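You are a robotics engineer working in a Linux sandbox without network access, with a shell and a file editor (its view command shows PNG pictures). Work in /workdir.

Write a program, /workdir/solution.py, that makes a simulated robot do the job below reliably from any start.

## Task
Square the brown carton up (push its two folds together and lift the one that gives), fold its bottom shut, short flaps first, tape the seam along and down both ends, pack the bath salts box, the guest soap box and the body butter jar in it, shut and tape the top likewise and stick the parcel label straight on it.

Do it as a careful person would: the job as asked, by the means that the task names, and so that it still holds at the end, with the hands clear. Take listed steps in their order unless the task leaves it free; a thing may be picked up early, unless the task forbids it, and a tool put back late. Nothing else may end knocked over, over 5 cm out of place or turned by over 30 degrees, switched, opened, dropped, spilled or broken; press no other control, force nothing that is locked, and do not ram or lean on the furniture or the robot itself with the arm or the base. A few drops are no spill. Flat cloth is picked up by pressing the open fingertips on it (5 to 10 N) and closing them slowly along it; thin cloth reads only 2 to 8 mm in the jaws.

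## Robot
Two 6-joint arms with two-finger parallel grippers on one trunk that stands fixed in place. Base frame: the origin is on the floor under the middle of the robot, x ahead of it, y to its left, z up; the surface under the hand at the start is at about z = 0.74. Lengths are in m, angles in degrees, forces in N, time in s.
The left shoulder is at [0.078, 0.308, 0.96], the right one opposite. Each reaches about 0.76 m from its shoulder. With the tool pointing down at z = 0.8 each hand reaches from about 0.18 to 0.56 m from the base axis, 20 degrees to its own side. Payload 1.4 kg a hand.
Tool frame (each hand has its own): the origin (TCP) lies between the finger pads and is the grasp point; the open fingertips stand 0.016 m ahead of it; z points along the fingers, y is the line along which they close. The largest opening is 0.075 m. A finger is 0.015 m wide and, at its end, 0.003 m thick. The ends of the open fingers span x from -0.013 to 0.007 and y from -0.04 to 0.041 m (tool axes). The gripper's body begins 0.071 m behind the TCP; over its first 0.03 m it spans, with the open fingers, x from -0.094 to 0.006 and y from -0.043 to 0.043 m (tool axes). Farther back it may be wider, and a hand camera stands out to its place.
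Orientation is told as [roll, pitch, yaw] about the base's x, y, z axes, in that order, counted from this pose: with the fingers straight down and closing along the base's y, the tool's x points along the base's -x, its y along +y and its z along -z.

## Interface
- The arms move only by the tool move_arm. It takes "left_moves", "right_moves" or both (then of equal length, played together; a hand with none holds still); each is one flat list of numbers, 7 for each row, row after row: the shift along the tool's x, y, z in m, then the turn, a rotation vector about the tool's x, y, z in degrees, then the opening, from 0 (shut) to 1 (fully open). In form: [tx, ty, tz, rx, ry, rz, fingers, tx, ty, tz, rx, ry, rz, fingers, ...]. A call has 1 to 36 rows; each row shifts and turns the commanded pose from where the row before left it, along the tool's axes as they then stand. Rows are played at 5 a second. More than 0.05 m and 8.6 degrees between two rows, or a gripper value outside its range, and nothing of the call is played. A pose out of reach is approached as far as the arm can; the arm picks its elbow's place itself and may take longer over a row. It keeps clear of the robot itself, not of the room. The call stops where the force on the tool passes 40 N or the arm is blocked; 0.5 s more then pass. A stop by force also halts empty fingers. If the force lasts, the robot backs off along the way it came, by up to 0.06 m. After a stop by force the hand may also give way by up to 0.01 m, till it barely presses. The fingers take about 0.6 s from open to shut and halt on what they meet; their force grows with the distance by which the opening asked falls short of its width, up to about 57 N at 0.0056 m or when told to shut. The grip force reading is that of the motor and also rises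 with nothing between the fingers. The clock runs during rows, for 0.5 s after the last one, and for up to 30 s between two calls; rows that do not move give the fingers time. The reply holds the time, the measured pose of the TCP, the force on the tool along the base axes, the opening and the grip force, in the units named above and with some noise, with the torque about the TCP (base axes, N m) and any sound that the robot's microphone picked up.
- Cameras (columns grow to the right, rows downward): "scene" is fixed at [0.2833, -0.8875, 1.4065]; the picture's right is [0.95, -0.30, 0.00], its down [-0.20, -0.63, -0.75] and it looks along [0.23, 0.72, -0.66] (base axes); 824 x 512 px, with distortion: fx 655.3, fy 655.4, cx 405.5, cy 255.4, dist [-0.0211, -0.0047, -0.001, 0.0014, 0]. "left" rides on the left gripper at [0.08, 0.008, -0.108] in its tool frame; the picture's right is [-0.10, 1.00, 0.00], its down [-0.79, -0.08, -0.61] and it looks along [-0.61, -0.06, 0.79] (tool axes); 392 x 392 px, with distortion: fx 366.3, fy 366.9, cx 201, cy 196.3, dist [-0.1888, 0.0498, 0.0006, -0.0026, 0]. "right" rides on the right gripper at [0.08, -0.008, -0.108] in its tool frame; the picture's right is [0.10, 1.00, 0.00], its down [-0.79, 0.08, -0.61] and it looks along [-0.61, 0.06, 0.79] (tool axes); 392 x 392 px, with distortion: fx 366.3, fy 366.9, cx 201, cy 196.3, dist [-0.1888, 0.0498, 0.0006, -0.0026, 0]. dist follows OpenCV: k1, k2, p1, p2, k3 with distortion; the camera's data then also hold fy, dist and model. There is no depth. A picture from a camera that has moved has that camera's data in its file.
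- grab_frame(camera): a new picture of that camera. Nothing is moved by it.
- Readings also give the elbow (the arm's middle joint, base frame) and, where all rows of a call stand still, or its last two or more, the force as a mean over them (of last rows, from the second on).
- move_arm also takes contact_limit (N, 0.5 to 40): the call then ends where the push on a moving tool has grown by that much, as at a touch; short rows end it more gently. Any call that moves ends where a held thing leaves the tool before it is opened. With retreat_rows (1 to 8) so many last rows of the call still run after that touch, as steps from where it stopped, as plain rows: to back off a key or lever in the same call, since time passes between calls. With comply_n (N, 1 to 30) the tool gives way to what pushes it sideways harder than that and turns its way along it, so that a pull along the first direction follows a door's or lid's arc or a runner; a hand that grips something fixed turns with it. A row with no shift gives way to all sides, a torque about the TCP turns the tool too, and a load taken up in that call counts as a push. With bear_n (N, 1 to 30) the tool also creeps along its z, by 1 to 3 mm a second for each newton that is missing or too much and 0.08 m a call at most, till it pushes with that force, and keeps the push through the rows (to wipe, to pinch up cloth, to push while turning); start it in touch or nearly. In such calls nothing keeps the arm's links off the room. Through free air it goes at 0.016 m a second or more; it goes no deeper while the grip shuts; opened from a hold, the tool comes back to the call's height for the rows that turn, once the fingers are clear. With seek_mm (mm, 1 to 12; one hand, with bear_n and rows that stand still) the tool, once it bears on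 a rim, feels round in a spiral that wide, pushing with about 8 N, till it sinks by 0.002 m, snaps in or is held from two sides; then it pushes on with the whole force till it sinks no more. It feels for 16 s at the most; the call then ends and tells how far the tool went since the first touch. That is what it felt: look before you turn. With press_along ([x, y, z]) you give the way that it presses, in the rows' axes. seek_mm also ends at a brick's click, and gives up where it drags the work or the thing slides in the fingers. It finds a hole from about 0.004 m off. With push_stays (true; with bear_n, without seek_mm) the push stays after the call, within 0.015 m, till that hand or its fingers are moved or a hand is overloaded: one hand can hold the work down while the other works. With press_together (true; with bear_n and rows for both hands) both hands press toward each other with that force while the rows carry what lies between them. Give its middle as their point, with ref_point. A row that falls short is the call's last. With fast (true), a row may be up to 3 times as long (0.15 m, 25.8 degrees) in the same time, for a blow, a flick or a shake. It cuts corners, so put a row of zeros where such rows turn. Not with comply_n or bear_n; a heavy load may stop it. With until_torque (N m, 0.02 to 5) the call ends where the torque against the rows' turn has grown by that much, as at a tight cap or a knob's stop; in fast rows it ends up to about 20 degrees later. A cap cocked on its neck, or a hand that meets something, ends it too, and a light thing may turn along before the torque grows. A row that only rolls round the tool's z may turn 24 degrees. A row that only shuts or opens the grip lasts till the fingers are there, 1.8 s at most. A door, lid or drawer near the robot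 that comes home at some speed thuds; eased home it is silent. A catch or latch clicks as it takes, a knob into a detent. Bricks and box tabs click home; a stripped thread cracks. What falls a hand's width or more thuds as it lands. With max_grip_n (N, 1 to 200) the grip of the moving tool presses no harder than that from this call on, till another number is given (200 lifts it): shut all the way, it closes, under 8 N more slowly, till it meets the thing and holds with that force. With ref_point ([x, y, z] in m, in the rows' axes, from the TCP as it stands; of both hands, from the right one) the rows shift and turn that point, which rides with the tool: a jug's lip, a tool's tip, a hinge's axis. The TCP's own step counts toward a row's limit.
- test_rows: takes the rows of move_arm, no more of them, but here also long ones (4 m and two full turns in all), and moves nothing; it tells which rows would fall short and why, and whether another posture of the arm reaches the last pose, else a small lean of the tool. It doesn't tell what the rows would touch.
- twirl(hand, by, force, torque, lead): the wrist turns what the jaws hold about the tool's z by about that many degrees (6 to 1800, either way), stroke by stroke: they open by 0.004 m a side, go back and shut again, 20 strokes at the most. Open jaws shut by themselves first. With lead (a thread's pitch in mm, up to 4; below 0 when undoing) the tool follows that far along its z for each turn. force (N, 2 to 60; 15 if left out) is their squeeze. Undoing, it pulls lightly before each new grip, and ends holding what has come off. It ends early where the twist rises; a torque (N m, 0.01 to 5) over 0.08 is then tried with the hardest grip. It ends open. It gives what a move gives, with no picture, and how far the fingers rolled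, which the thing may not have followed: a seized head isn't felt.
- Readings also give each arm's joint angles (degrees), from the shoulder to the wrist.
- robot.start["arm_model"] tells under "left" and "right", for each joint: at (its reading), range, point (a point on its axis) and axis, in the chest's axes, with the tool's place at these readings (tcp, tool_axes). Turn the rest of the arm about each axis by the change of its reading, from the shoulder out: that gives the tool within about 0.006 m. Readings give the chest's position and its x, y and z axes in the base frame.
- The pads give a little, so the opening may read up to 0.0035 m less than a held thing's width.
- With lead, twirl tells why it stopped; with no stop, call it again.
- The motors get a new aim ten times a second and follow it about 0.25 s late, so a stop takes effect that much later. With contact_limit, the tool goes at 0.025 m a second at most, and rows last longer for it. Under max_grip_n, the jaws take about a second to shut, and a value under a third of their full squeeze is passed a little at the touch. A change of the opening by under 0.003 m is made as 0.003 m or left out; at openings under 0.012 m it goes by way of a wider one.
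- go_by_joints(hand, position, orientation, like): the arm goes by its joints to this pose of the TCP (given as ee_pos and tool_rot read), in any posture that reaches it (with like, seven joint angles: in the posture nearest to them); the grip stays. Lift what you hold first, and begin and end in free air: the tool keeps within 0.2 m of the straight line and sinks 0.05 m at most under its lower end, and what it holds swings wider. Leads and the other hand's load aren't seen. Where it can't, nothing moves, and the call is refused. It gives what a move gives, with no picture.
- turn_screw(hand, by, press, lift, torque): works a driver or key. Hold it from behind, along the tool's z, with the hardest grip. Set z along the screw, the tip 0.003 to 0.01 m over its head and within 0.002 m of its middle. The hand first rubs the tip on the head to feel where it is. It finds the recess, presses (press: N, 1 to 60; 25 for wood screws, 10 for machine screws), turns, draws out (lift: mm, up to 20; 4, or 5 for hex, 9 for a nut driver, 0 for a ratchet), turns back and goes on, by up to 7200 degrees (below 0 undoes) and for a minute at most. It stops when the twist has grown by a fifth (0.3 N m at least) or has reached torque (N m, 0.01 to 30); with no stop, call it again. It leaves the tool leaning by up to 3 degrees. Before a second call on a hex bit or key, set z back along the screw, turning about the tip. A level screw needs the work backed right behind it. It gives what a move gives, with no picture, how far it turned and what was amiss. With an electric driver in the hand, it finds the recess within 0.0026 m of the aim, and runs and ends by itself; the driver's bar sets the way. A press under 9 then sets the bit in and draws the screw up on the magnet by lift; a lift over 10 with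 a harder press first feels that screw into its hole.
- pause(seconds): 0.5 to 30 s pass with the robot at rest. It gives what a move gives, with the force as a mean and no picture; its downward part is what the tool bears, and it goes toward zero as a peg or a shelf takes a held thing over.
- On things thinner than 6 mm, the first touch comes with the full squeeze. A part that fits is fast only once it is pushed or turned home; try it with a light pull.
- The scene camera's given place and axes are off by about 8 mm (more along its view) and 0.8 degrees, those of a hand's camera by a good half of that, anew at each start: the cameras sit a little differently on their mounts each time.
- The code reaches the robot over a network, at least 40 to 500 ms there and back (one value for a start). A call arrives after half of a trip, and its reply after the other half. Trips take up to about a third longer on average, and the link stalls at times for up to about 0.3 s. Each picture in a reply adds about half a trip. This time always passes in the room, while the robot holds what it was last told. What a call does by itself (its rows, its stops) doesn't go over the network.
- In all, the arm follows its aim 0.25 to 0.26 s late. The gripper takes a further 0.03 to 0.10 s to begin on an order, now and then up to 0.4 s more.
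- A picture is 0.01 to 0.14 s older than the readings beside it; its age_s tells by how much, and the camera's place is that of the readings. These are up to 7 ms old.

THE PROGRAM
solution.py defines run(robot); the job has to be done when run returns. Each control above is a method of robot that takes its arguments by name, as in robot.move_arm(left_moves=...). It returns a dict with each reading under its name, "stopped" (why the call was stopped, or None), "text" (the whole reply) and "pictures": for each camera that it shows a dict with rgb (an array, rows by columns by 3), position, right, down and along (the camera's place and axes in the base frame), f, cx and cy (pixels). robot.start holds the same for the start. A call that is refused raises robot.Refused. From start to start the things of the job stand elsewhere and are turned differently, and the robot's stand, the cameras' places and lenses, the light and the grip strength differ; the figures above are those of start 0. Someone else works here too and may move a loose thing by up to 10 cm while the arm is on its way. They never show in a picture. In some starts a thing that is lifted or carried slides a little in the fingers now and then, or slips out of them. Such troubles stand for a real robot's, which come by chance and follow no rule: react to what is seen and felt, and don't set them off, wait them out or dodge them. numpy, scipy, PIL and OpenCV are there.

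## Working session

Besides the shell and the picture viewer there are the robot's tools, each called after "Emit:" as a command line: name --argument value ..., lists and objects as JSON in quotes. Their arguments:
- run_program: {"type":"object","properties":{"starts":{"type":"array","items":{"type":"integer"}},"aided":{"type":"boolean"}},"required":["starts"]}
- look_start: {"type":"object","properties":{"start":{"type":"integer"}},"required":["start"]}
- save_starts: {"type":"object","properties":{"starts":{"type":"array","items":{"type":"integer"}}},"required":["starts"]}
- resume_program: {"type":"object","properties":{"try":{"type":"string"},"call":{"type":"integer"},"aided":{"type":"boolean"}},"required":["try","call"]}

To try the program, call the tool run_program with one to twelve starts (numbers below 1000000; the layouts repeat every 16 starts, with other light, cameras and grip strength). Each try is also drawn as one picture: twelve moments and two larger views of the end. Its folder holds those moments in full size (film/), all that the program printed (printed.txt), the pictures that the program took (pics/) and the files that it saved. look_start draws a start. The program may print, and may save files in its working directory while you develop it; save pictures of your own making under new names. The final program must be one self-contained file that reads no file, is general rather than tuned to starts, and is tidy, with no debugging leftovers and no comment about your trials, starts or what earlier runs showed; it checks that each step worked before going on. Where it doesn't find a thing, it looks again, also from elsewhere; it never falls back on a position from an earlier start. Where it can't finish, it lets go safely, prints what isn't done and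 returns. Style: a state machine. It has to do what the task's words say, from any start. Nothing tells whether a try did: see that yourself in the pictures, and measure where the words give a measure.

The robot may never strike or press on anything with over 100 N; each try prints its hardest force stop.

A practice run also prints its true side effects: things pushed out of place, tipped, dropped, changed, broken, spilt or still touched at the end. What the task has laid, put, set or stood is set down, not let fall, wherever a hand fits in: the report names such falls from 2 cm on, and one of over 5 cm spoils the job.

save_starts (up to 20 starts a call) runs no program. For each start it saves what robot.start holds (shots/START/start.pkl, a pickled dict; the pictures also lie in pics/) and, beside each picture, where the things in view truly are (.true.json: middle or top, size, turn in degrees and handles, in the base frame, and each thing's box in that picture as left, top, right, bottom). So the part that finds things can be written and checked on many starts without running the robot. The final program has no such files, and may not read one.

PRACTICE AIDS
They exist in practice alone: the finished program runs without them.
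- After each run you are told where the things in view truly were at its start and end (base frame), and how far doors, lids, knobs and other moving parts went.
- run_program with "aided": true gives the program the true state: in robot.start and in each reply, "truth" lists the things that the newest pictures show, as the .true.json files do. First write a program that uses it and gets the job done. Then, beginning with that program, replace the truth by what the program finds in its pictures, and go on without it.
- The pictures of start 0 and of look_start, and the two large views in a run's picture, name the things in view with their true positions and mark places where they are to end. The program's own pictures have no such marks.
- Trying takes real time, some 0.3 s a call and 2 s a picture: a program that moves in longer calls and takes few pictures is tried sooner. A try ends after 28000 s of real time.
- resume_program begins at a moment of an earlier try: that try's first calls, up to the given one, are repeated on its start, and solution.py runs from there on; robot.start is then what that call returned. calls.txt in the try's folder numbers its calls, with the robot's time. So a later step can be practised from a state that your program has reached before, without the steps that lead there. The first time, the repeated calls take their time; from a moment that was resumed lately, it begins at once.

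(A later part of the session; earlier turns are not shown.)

View /workdir/v/a.png

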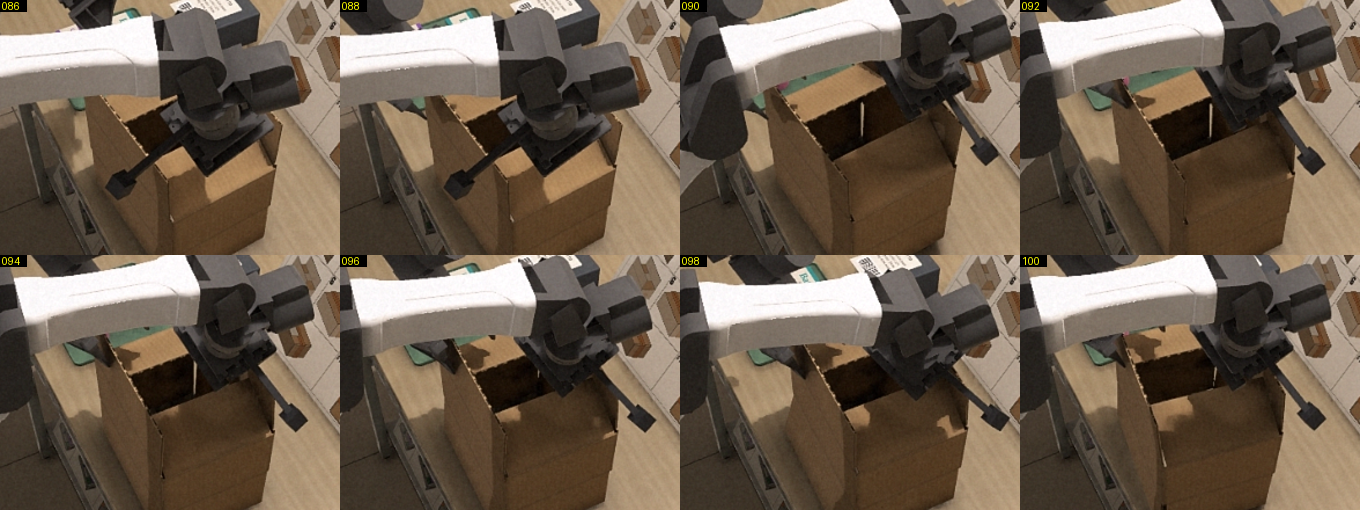

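```bash
cd /workdir && ls && ls exp src runs | head -100 && cat b.sh last.sh
```

```text
__pycache__
b.sh
crop.py
dry.py
exp
last.sh
lib0.py
mont.py
pics
runs
shots
solution.py
src
start0
tools.py
v
exp:
e1.py
e2.py
e3.py
e4.py
f1.py
flip.py
fold.py
g1.py
g2.py
g3.py
g4.py
gun.py
ik1.py
ik2.py
lay.py
sq.py
t1.py
t2.py
t3.py
t4.py
t5.py
t6.py
turn.py

runs:
002_start5
003_start5
004_start5
005_start0
006_start8
007_start8
008_start8
009_start8
010_start8
011_start8
012_start8
013_start8
014_start8
015_start8
016_start8
017_start8
018_start8
019_start8
020_start8
021_start5
022_start5
023_start5
024_start5
025_start15
026_start5
027_start15
028_start8
029_start8
030_start8
031_start8
032_start8
033_start5
034_start5
035_start5
036_start5
037_start5
038_start5
039_start5

src:
base0.py
c0.py
k0.py
m0.py
#!/bin/bash
# b.sh [-m runs/NNN/mark_x.pkl] files
cd /workdir; H="MARK=None"
if [ "$1" = -m ]; then H="MARK='$(python3 -c "print(open('$2','rb').read().hex())")'"; shift; shift; fi
(cat src/base0.py src/k0.py src/m0.py src/c0.py; echo "$H"; cat "$@") > solution.py; python3 -m py_compile solution.py
cat src/base0.py src/k0.py src/m0.py src/c0.py | grep -v -e '^import builtins' -e '^def print' -e "open('log.txt'" > lib0.py
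#!/bin/bash
# last.sh cam cols scale [sed-range]
cd /workdir; d=$(ls -d runs/* | tail -1); cat $d/log.txt | sed -e "s/\['stops so far[^]]*\]//" -e 's/  */ /g' | cut -c1-${W:-220}; tail -5 $d/printed.txt | cut -c1-200
[ -n "$1" ] && ./mont.py v/a.png $2 $3 $(ls $d/pics/*$1.png | sed -n "${4:-2,\$p}")
```

```bash
cd /workdir && cat src/base0.py src/k0.py src/m0.py src/c0.py
```

```text
import math
import time

import cv2
import numpy as np
from scipy.optimize import least_squares
from scipy.spatial.transform import Rotation

DOWN = np.diag([-1.0, 1.0, -1.0])
def rot(v): return Rotation.from_rotvec(np.radians(v)).as_matrix()
def rotvec(R): return np.degrees(Rotation.from_matrix(R).as_rotvec())
def rpy(r, p, y): return Rotation.from_euler('xyz', [r, p, y], degrees=True).as_matrix() @ DOWN
def to_rpy(R): return Rotation.from_matrix(R @ DOWN).as_euler('xyz', degrees=True)
UPPER, FORE, FORE_BEND, WRIST, SHOULDER_OUT, SHOULDER_Z = 0.264, 0.2522, 13.76, 0.074, 0.02, 0.96
TCP_FROM_WRIST = np.array([0.044, 0.0, 0.1663])
LIMITS = np.array([[-148, 173], [-88, 118], [2, 175], [-88, 88], [2, 178], [-118, 118]], float)
def unit(v):
    v = np.asarray(v, float); return v / np.linalg.norm(v)
def joints_for(side, p, R):
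    """six joint angles or None"""
    s = 1 if side == 'left' else -1
    w = np.asarray(p) - R @ TCP_FROM_WRIST - [0.06, 0.3 * s, SHOULDER_Z]
    az = math.atan2(w[1], w[0])
    out = np.array([math.cos(az), math.sin(az), 0]); lat = np.array([-out[1], out[0], 0])
    z = R[:, 2]
    pitch = math.atan2(z @ out, z[2]) % (2 * math.pi)
    swing = math.degrees(math.asin(np.clip(z @ lat, -1, 1)))
    r = w @ out - SHOULDER_OUT - WRIST * math.sin(pitch); h = w[2] - WRIST * math.cos(pitch)
    c = (r * r + h * h - UPPER ** 2 - FORE ** 2) / (2 * UPPER * FORE)
    beyond = max(c - 0.98, 0)
    c = min(max(c, -1), 0.98)
    bend = math.acos(c)
    sh = math.atan2(r, h) - math.atan2(FORE * math.sin(bend), UPPER + FORE * c)
    q2 = math.degrees(sh); q3 = math.degrees(bend) + FORE_BEND - 200 * beyond
    y0 = unit(lat - z * (z @ lat)); x0 = np.cross(y0, z)
    roll = math.degrees(math.atan2(R[:, 0] @ y0, R[:, 0] @ x0))
    return np.array([-s * math.degrees(az), q2, q3, math.degrees(pitch - bend) - q2 - FORE_BEND, 90 + s * swing, -s * roll])
def slack(side, p, R):
    q = joints_for(side, p, R)
    m = np.minimum(q - LIMITS[:, 0], LIMITS[:, 1] - q); m[2] = min(q[2] - FORE_BEND - 12, 175 - q[2])
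    return m
def margin(side, p, R): return float(slack(side, p, R).min())
def pose_for(side, q):
    s = 1 if side == 'left' else -1
    q1, q2, q3, q4, q5, q6 = np.radians(q)
    az, pitch, swing, roll, fore = -s * q1, q2 + q3 + q4, s * (q5 - math.pi / 2), -s * q6, q2 + q3 - math.radians(FORE_BEND)
    out = np.array([math.cos(az), math.sin(az), 0]); lat = np.array([-out[1], out[0], 0]); up = np.array([0, 0, 1.0])
    link = lambda a: out * math.sin(a) + up * math.cos(a)
    w = np.array([0.06, 0.3 * s, SHOULDER_Z]) + SHOULDER_OUT * out + UPPER * link(q2) + FORE * link(fore) + WRIST * link(pitch)
    z = math.cos(swing) * link(pitch) + math.sin(swing) * lat
    y0 = unit(lat - z * (z @ lat)); x = math.cos(roll) * np.cross(y0, z) + math.sin(roll) * y0
    R = np.column_stack([x, np.cross(z, x), z])
    return w + R @ TCP_FROM_WRIST, R
np.set_printoptions(precision=4, suppress=True, linewidth=200)
def I(a): return '('+','.join(str(int(round(x))) for x in a)+')'
class Arm:
    def __init__(s, side, r):
        s.side = side; s.p, s.R = np.zeros(3), np.eye(3); s.read(r); s.cp, s.cR, s.g = s.p.copy(), s.R.copy(), 1.0
    def read(s, r):
        h = s.side
        if h + '_ee_pos' not in r: return
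        s.p = np.array(r[h + '_ee_pos']); s.R = rpy(*r[h + '_tool_rot']); s.f = np.array(r[h + '_wrist_force'])
        s.tq = np.array(r[h + '_torque']); s.width = r[h + '_gripper_width']; s.gf = r[h + '_grip_force']; s.q = r[h + '_joint angles']
    def __repr__(s):
        return f'{s.side[0].upper()} p{I(s.p*1000)} e{I((s.p-s.cp)*1000)} eR{I(rotvec(s.R@s.cR.T))} f{I(s.f)} w{s.width*1000:.0f}'
class Bot:
    def __init__(s, robot):
        s.robot = robot; r = robot.start; s.last = r; s.n = 0
        s.L, s.R = Arm('left', r), Arm('right', r); s.truth = {}
        s.take(r)
    def take(s, r):
        s.L.read(r); s.R.read(r); s.last = r
        for t in r.get('truth', []): s.truth[t['name']] = t
        return r
    def grab(s, cam):
        s.n += 1
        return s.take(s.robot.grab_frame(camera=cam))['pictures'][cam]
    warn = True
    def go(s, L=None, R=None, step=0.035, ang=7, quiet=False, **kw):
        """L, R: lists of (p, R, g) way points; None keeps"""
        jobs = [(a, list(w) if isinstance(w, list) else [w]) for a, w in ((s.L, L), (s.R, R)) if w is not None]
        poses = {a.side: [(a.cp, a.cR, a.g)] for a, _ in jobs}
        for k in range(len(jobs[0][1])):
            n = 1; ends = {}
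            for a, w in jobs:
                p0, R0, g0 = poses[a.side][-1]; e = tuple(w[k]) + (None,) * (3 - len(w[k]))
                e = (p0 if e[0] is None else np.array(e[0], float), R0 if e[1] is None else e[1], g0 if e[2] is None else e[2]); ends[a.side] = e
                n = max(n, math.ceil(np.linalg.norm(e[0] - p0) / step), math.ceil(np.linalg.norm(rotvec(R0.T @ e[1])) / ang))
            for a, w in jobs:
                p0, R0, g0 = poses[a.side][-1]; p1, R1, g1 = ends[a.side]; rv = rotvec(R0.T @ R1)
                poses[a.side] += [(p0 + (p1 - p0) * i / n, R0 @ rot(rv * i / n), g1) for i in range(1, n + 1)]
        N = len(poses[jobs[0][0].side]) - 1
        for a, _ in jobs:
            m = min(margin(a.side, p, R_) for p, R_, g in poses[a.side][1:])
            if m < 1: print('  !! margin', a.side, round(m))
            hits = {}; B = boxes_from_truth({k: t for k, t in s.truth.items() if k != 'blue tape gun' or t['centre'][2] < 0.78})
            for p, R_, g in poses[a.side][1:]:
                for k, d in near(p, R_, g, B, 0.006).items(): hits[k] = min(hits.get(k, 1), round(d * 1000))
            if hits: print('  !! near', a.side, hits)
        for i0 in range(0, N, 36):
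            args = {}
            for a, _ in jobs:
                P = poses[a.side]; rows = []
                for i in range(i0, min(N, i0 + 36)):
                    rows += [*(P[i][1].T @ (P[i + 1][0] - P[i][0])), *rotvec(P[i][1].T @ P[i + 1][1]), P[i + 1][2]]
                args[a.side + '_moves'] = [float(x) for x in rows]
            s.n += 1
            r = s.take(s.robot.move_arm(**args, **kw))
            short = 'out of reach' in r['text']
            for a, _ in jobs:
                a.cp, a.cR, a.g = poses[a.side][min(N, i0 + 36)]
            if not quiet:
                extra = [l for l in r['text'].split('\n') if not l.startswith(('time', 'left_', 'right_', 'chest', 'left joints', 'right joints', 'stops so far'))]
                print(f'#{s.n} t{r["time"]}', *[a for a, _ in jobs], r['stopped'] or '', extra or '')
            if r['stopped'] or short:
                for a, _ in jobs: a.cp, a.cR = a.p.copy(), a.R.copy()
                return False
        return True
    def mark(s, name, **kw):
        import pickle
        st = dict(kw, truth=s.truth, n=s.n, cmd={a.side: (a.cp, a.cR, a.g) for a in (s.L, s.R)})
        pickle.dump(st, open(f'mark_{name}.pkl', 'wb')); print('MARK', name, s.n)
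    def restore(s, hexed):
        import pickle
        st = pickle.loads(bytes.fromhex(hexed)); s.truth = {**st['truth'], **s.truth}; s.n = st['n']
        for a in (s.L, s.R): a.cp, a.cR, a.g = st['cmd'][a.side]
        return st
    def wait(s, t):
        s.n += 1; s.take(s.robot.pause(seconds=t))
    def look(s):
        s.grab('scene'); s.carton()
    def carton(s):
        T = s.truth
        out = []
        for n, t in T.items():
            if n.startswith('brown carton ') and 'now' in t: out.append(f"{''.join(w[0] for w in n.split()[2:])}={t['now']:.0f}")
        c = T.get('brown carton', {})
        print('   carton', I(np.array(c.get('centre',[0]))*1000), c.get('yaw'), c.get('tilt'), ' '.join(o for o in sorted(out) if not o.endswith(('=0','=-0'))))
def aim(z, y=None, x=None):
    """tool axes from finger direction and a closing direction (or the tool's x)"""
    z = unit(z)
    if y is None: y = np.cross(z, x)
    y = unit(np.asarray(y, float) - z * (z @ y)); return np.column_stack([np.cross(y, z), y, z])
import builtins
def print(*a):
    with open('log.txt', 'a') as f: builtins.print(*a, file=f)
Z = np.array([0, 0, 1.0])
def tcp(tip, R, off=(0, 0, 0.016)): return np.asarray(tip, float) - R @ np.asarray(off, float)
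def hv(deg): return np.array([math.cos(math.radians(deg)), math.sin(math.radians(deg)), 0])
def sind(a): return math.sin(math.radians(a))
def cosd(a): return math.cos(math.radians(a))
def by_joints(arm, p, R, g=None, start=None):
    p0, R0 = start or (arm.cp, arm.cR)
    q0, q1 = joints_for(arm.side, p0, R0), joints_for(arm.side, p, R)
    n = max(2, math.ceil(np.abs(q1 - q0).max() / 6))
    return [(*pose_for(arm.side, q0 + (q1 - q0) * i / n), g) for i in range(1, n + 1)]
def cam_mount(side):
    s = 1 if side == 'left' else -1
    al = unit([-0.61, -0.06 * s, 0.79]); ri = unit([-0.10 * s, 1, 0]); ri = unit(ri - al * (al @ ri))
    return np.array([0.08, 0.008 * s, -0.108]), np.column_stack([ri, np.cross(al, ri), al])
def view_pose(side, eye, target, prefer=None):
    """tool pose with its camera at eye looking at target; the roll with the best joint margin"""
    c, C = cam_mount(side); best = None
    al = unit(np.asarray(target, float) - eye)
    a0 = unit(np.cross(al, [0.01, 0.02, 1])); A = np.column_stack([a0, np.cross(al, a0), al])
    for r in range(0, 360, 10):
        R = A @ rot([0, 0, r]) @ C.T; p = np.asarray(eye) - R @ c
        m = min(margin(side, p, R), 20) - (0 if prefer is None else 0.1 * np.linalg.norm(rotvec(prefer.T @ R)))
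        if best is None or m > best[0]: best = (m, p, R)
    return best[1], best[2]
def trim(b, arm, p, R, rounds=2, quiet=True):
    """bring the reading to (p, R); returns the offset of the command"""
    for _ in range(rounds):
        b.go(**{arm.side[0].upper(): [(arm.cp + (p - arm.p), R @ arm.R.T @ arm.cR), (None,)]}, quiet=quiet)
    return arm.cp - p, arm.cR @ R.T
def reachable(side, tips, R, off=(0, 0, 0.016), need=3):
    """R, raised about the arm's own lateral axis till all tips can be reached"""
    s = 1 if side == 'left' else -1
    lat = np.cross(Z, unit((np.mean(tips, 0) - [0.06, 0.3 * s, 0]) * [1, 1, 0]))
    for a in range(0, 60, 2):
        for Q in (rot(-a * lat) @ R, rot(a * lat) @ R):
            if min(margin(side, tcp(t, Q, off), Q) for t in tips) >= need: return Q
    print('  !! unreachable', side); return R
def hand_points(g):
    """points on the hand in tool axes: (fingers, rest)"""
    h = 0.0375 * g
    fin = [(x, s * (h + t), z) for s in (-1, 1) for z, t, x0 in ((0.016, 0.003, -0.008), (-0.005, 0.010, -0.027), (-0.03, 0.019, -0.05), (-0.055, 0.028, -0.07)) for x in (0.006, x0)]
    fin += [(-0.094, s * (h + 0.012), -0.056) for s in (-1, 1)]
    rest = [(x, y, z) for x in (0.006, -0.044, -0.094) for y in (-0.045, 0, 0.045) for z in (-0.06, -0.09)]
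    rest += [(-0.044 + 0.032 * math.cos(a), 0.032 * math.sin(a), z) for a in np.arange(6) * math.pi / 3 for z in (-0.12, -0.16, -0.2)]
    cam = [(0.093 + dx, dy, -0.124 + dz) for dx, dz in ((0.017, 0), (-0.017, 0), (0, 0.017), (0, -0.017)) for dy in (-0.018, 0.018)] + [(x, 0, -0.12) for x in (0.01, 0.03, 0.055)]
    return np.array(fin), np.array(rest), np.array(cam)
def box_dist(P, box):
    c, A, half = box
    d = np.abs((P - c) @ A) - half
    return np.linalg.norm(np.maximum(d, 0), axis=-1) + np.minimum(d.max(-1), 0)
def boxes_from_truth(T):
    out = {'BODY': (np.array([0, 0, 0.8]), np.eye(3), np.array([0.18, 0.44, 0.095]))}
    for n, t in T.items():
        if 'size' in t and 'centre' in t and not n.startswith('brown') and t['centre'][2] > 0.73:
            c, A, h = np.array(t['centre']), rot([0, 0, t['yaw']]), np.array(t['size']) / 2
            if n == 'blue tape gun':
                out['roll'] = (c + A @ [0.024, 0.007, 0], A, np.array([0.05, 0.05, 0.029])); out['handle'] = (c + A @ [-0.094, -0.017, 0], A, np.array([0.06, 0.014, 0.018]))
                out['roller'] = (c + A @ [0.13, -0.04, 0], A, np.array([0.023, 0.023, 0.029]))
            elif n == 'carton leaflet':
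                B = A @ rot([-20, 0, 0]); out['leaflet'] = (c + A @ [0, -0.048, 0], B, np.array([0.21, 0.003, 0.141]))
            else: out[n.split()[-1] + n[0]] = (c, A, h)
    return out
def near(p, R, g, boxes, limit=0.012):
    out = {}
    for part, P in zip(('fin', 'body', 'cam'), hand_points(g)):
        P = p + P @ R.T
        for n, bx in boxes.items():
            d = box_dist(P, bx).min()
            if d < limit: out[part + '-' + n] = d
        if part != 'fin' and P[:, 2].min() < 0.74 + limit: out[part + '-table'] = P[:, 2].min() - 0.74
    return out
BODY = (np.array([0, 0, 0.8]), np.eye(3), np.array([0.18, 0.44, 0.095]))
def hull(g):
    fin, rest, cam = hand_points(g)
    return np.vstack([fin[fin[:, 2] < -0.02], rest, cam])
def fit_pose(side, tip, off, wish, g=0, boxes=(), weight=(1, 1, 1), gap=0.012, need=4, start=None):
    """the pose nearest to the wished turn that puts the hand's point off at tip, within reach and clear of the boxes"""
    pts = hull(g) - off; boxes = [BODY, *boxes]
    def cost(x):
        R = wish @ rot(x); P = tip + pts @ R.T
        near_ = np.concatenate([np.maximum(gap - box_dist(P, b), 0) for b in boxes] + [np.maximum(0.74 + gap - P[:, 2], 0)])
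        return np.concatenate([x * weight * 0.1, np.maximum(need - slack(side, tip - R @ off, R), 0) * 2, near_ * 500])
    x = least_squares(cost, np.zeros(3) if start is None else rotvec(wish.T @ start), diff_step=None, x_scale=10, max_nfev=40, ftol=1e-3).x
    R = wish @ rot(x); P = tip + pts @ R.T
    d = min(box_dist(P, b).min() for b in boxes)
    if d < 0.003: print('  !! tight', side, round(d * 1000))
    return tip - R @ off, R, g
def fit_path(side, tips, off, wish, g=0, boxes=(), **kw):
    out = []
    for i, t in enumerate(tips):
        out.append(fit_pose(side, np.asarray(t), np.asarray(off), wish[i] if isinstance(wish, list) else wish, g, boxes, start=out[-1][1] if out else None, **kw))
    return out
```

```bash
cd /workdir && cat exp/sq.py exp/flip.py exp/fold.py exp/gun.py exp/t6.py exp/lay.py
```

```text
def square(b):
    c=b.truth['brown carton']; u=hv(c['yaw']); v=np.cross(Z,u); O=np.array(c['centre'])-0.12*u-0.02*v; O[2]=0.74
    RL=aim(-Z+0.55*u+0.45*v,-u)
    RR=aim(-Z-0.15*u+0.35*v,x=-u)
    F=O+0.41*u; H=O+0.24*u-0.015*u
    pl=O-0.010*u
    off=(0.006,0,0.016)
    b.go(L=(tcp(pl+0.12*Z,RL),RL,0),R=(tcp(F+0.015*u+0.12*Z,RR,off),RR,0),quiet=True)
    b.go(L=(tcp(pl+0.02*Z,RL),),R=(tcp(F+0.015*u+0.02*Z,RR,off),),quiet=True)
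    b.go(L=(tcp(pl-0.012*Z,RL),),R=(tcp(F+0.015*u+0.001*Z,RR,off),),step=0.006,quiet=True)
    b.go(R=(tcp(F-0.03*u+0.001*Z,RR,off),),step=0.006,quiet=True)
    b.go(L=(tcp(pl-0.012*Z+0.018*u,RL),),R=(tcp(F-0.10*u+0.035*Z-0.012*v,RR,off),),step=0.006)
    b.go(L=(tcp(pl-0.005*Z,RL),),R=(tcp(F-0.06*u+0.05*Z,RR,off),),step=0.01)
    b.look()
    ways=[]
    for a in (30,45,60,72):
        R=aim(-Z-(0.15-a/200)*u+(0.35+a/300)*v,x=-u)
        ways.append((tcp(H-0.015*u+0.17*(cosd(a)*u+sind(a)*Z)-(0.005+a*0.0002)*Z,R,off),R))
    b.go(R=ways,step=0.01); b.look()
    R=aim(-Z+0.25*u+0.6*v,x=-u)
    def arc(a,dz=0.024,du=0.012): return (tcp(H-du*u+0.17*(cosd(a)*u+sind(a)*Z)-dz*Z,R,off),R)
    RL=aim(-Z+0.75*u+0.45*v,-u)
    b.go(L=(tcp(O-0.003*u,RL),RL),R=arc(82),step=0.01)
    b.go(R=arc(94),step=0.01); b.look()
    b.go(L=[(b.L.cp-0.03*u+0.04*Z,),(b.L.cp-0.2*u+0.2*Z-0.05*v,)],quiet=True)
    b.go(R=[arc(110),arc(125)],step=0.01); b.look()
    p0=b.R.cp.copy()
    def at(a,du):
        p=p0+du*u; p[2]=p0[2]+0.17*(sind(a)-sind(125)); return (p,)
    b.go(R=[at(140,0.02),at(150,0.04),at(158,0.05)],step=0.008); b.look()
    b.go(R=[at(a,0.05+0.17*(cosd(a)-cosd(158))) for a in (145,130,115,100)],step=0.015,quiet=True)
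    b.go(R=(b.R.cp+0.04*Z+0.02*u,),quiet=True); b.look()
    b.mark('square')
def max_pitch(P,u,v,want):
    p=want
    while p>0 and margin('right',P,aim(v*cosd(p)-Z*sind(p),x=u))<3: p-=1
    return p
def turn_pinch(b,flap='back bottom',xc=0.46,yc=-0.27):
    T=b.truth; t=T[f'brown carton {flap} flap']; v=unit((np.array(t['pivot'])-t['centre'])*[1,1,0]); u=np.cross(v,Z)
    H=np.array(t['pivot']); p0=14
    d=v*cosd(p0)-Z*sind(p0); R=aim(d,x=u); P=H-0.062*v+0.004*Z
    while margin('right',P-0.05*v,R)<2: p0+=1; d=v*cosd(p0)-Z*sind(p0); R=aim(d,x=u)
    print('p0',p0)
    b.go(R=[(b.R.cp+0.03*Z-0.05*v,None,0.8)],quiet=True)
    b.go(R=by_joints(b.R,P-0.06*v+0.08*Z,R)+[(P-0.05*v,R)]); b.grab('right')
    b.go(R=(P,),step=0.015); b.grab('right')
    b.go(R=[(None,None,0)]*2); print(b.R.gf); b.look()
    b.mark('pinched')
    F0=H+0.186*v; F0[2]=0.74; v1=np.array([1.,0,0]); u1=np.array([0,-1.,0]); F1=np.array([xc-0.085,yc,0.74])
    for tilt in (15,30,45,58,68,78,90):
        k=min(1,tilt/58); vv=unit(v+(v1-v)*k); uu=np.cross(vv,Z); F=F0+(F1-F0)*k
        ax=vv*cosd(tilt)-Z*sind(tilt); n=vv*sind(tilt)+Z*cosd(tilt)
        lead=max(0,min(25,100-tilt)); 
        for _ in range(3):
            P=F-0.186*ax+0.17*n-0.062*(vv*cosd(tilt+lead)-Z*sind(tilt+lead))
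            lead=max_pitch(P,uu,vv,tilt+max(0,min(25,100-tilt)))-tilt
        b.go(R=(P,aim(vv*cosd(tilt+lead)-Z*sind(tilt+lead),x=uu)),step=0.02); b.look(); print('    ',tilt,lead,b.R.tq,I(np.array(b.truth['brown carton back wall']['centre'])*1000))
    b.mark('stood')
    b.go(R=[(None,None,0.5)]*2); b.go(R=(b.R.cp+0.05*Z-0.03*v1,rot(15*u1)@b.R.cR)); b.look()
    b.mark('free')
def frame(b):
    """middle of the standing carton's upper rim, u (to the right), v (away), w (along the short walls)"""
    T=b.truth; c=T['brown carton']; u=hv(c['yaw']); s=1
    if u[1]>0: u=-u; s=-1
    v=np.cross(Z,u); a=T['brown carton left wall']['now']
    f=np.array(c['centre']); k=np.array(T['brown carton back wall']['centre'])
    sg=np.sign((k-f)@v); w=s*u*cosd(a)+sg*v*sind(a)
    m=f+0.085*w; top=f[2]+0.0505; m[2]=top
    return m,u,v,w*sg
def fold_short(b,overs=(110,110),g=0.6):
    m,u,v,w=frame(b); print('frame',I(m*1000),u,w)
    A=np.column_stack([u,v,Z]); boxes=[(m+s*0.1*w,A,np.array([0.12,0.017,0.087])) for s in (-1,1)]
    def path(s,angles,r=0.062):
        side='left' if s<0 else 'right'
        tips=[m+s*0.122*u-0.005*w+r*(Z*cosd(a)-s*u*sind(a)) for a in angles]
        wish=aim(-Z-s*0.45*u+0.35*v,y=-u)
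        return fit_path(side,tips,(0,-s*0.0375*g,0.016),wish,g,boxes,gap=0.008)
    l,r=path(-1,[-20])[0],path(1,[-20])[0]
    b.go(L=by_joints(b.L,l[0]-0.06*u,l[1],g)+[l],quiet=True); print(I(l[1][:,2]*100),I(r[1][:,2]*100))
    b.go(R=[(b.R.cp+0.03*Z-0.02*v,None,g)],quiet=True)
    b.go(R=by_joints(b.R,r[0]+0.03*Z-0.02*v+0.02*u,r[1],g)+[r],quiet=True); b.look()
    def do(A,**k):
        L,R=path(-1,A),path(1,A); b.go(L=L,R=R,step=0.01,**k); b.look(); return L,R
    for A in ((0,15,30),(45,60),(75,90),(100,overs[0])): L,R=do(A)
    print(I(L[-1][1][:,2]*100),I(R[-1][1][:,2]*100))
    do((90,70,50,30),quiet=True)
    for o in overs[1:]:
        do((50,70,90,o)); do((90,70,50),quiet=True)
    b.mark('short')
def fold_long(b):
    m,u,v,w=frame(b); m=m+0.003*Z; print('frame',I(m*1000),u,w)
    def at(s,a,r=0.065): return m+s*0.089*v+s*0.055*u+r*(Z*cosd(a)-s*v*sind(a))
    def path(s,tips):
        if s<0: return fit_path('left',tips,(0,-0.0375,0.016),aim(-Z+0.8*u+0.55*v,y=v),1.0,weight=(1,1,2))
        return fit_path('right',tips,(0,-0.0375*0.6,0.016),aim(-Z-0.7*u,y=-v),0.6,weight=(1,1,2))
    l=path(-1,[m-0.12*v-0.1*u+0.12*Z,at(-1,-20)+0.05*Z,at(-1,-20)])
    r=path(1,[m+0.11*u+0.03*v+0.105*Z,m+0.075*u+0.115*v+0.105*Z,at(1,-22)])
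    print(I(l[-1][1][:,2]*100),I(r[-1][1][:,2]*100),I(l[-1][1][:,1]*100),I(r[-1][1][:,1]*100))
    b.go(L=(b.L.cp+0.05*Z-0.06*u-0.03*v,),R=(b.R.cp+0.05*Z+0.06*u-0.02*v,),quiet=True); b.look()
    b.go(L=by_joints(b.L,*l[0])+l[1:],quiet=True); b.look()
    b.go(R=by_joints(b.R,*r[0])+r[1:],quiet=True); b.look()
    b.mark('ready')
    def do(A,**k):
        L,R=[path(s,[at(s,a) for a in A]) for s in (-1,1)]; b.go(L=L,R=R,step=0.01,**k); b.look(); return L,R
    for A in ((0,15),(30,),(45,60),(75,90)): L,R=do(A)
    b.mark('long')
    do((70,50,30),quiet=True)
def gun_pick(b, along=0.035):
    b.go(R=((0.42,-0.5,0.95),rpy(0,0,0),1),quiet=True); b.grab('right')
    t=b.truth['blue tape gun']; A=rot([0,0,t['yaw']]); P=np.array(t['centre'])+A@[-0.094+along,-0.017,0]; P[2]=0.766
    print(t)
    yaw=t['yaw']-180
    while margin('right',P,rpy(0,0,yaw))<2: yaw+=1
    print('yaw',yaw)
    R=rpy(0,0,yaw)
    b.go(R=by_joints(b.R,P+0.1*Z,R,0.8),quiet=True)
    b.go(R=(P,),step=0.02); b.go(R=[(None,)]*2); b.grab('right')
    b.go(R=[(None,None,0)]*3); b.grab('right'); print(b.truth['blue tape gun'])
    b.go(R=(P+0.15*Z,),step=0.02); b.grab('right'); print(b.truth['blue tape gun'])
    b.mark('gun')
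ROLLER=np.array([0.203,0.038,-0.003])
def gun_pose(c,lean,u=np.array([0,1.,0]),pitch=0):
    v=np.cross(u,Z); X=-u*sind(lean)-Z*cosd(lean)
    R=rot(pitch*u)@aim(v,x=X); return np.asarray(c)-R@ROLLER,R
def roller(b): return b.R.p+b.R.R@ROLLER
def run(robot):
    b=Bot(robot); b.restore(MARK); b.look()
    fold_long(b)
import sys; sys.path.insert(0,'/workdir')
from tools import *
def truth(s):
    T={}
    for cam in ('left','right','scene'):
        J=json.load(open(f'/workdir/shots/{s}/pics/000_{cam}.true.json'))
        for t in (J if isinstance(J,list) else J.get('things',J)): T[t['name']]=t
    return T
if __name__=='__main__':
    names=set()
    for s in range(16):
        T=truth(s); names|=set(T)
        f=lambda n:(I(np.array(T[n]['centre'][:2])*1000)+str(int(T[n]['yaw']))) if n in T else '-'
        c=json.load(open(f'/workdir/shots/{s}/pics/000_scene.json'))
        print(s,'cart',f('brown carton'),'salts',f('bath salts box'),'soap',f('guest soap box'),'jar',f('body butter jar'),'lab',f('parcel label'),'gun',f('blue tape gun'),'cam',I(np.array(c['position'])*100))
    print([n for n in names if not n.startswith('brown')])
```

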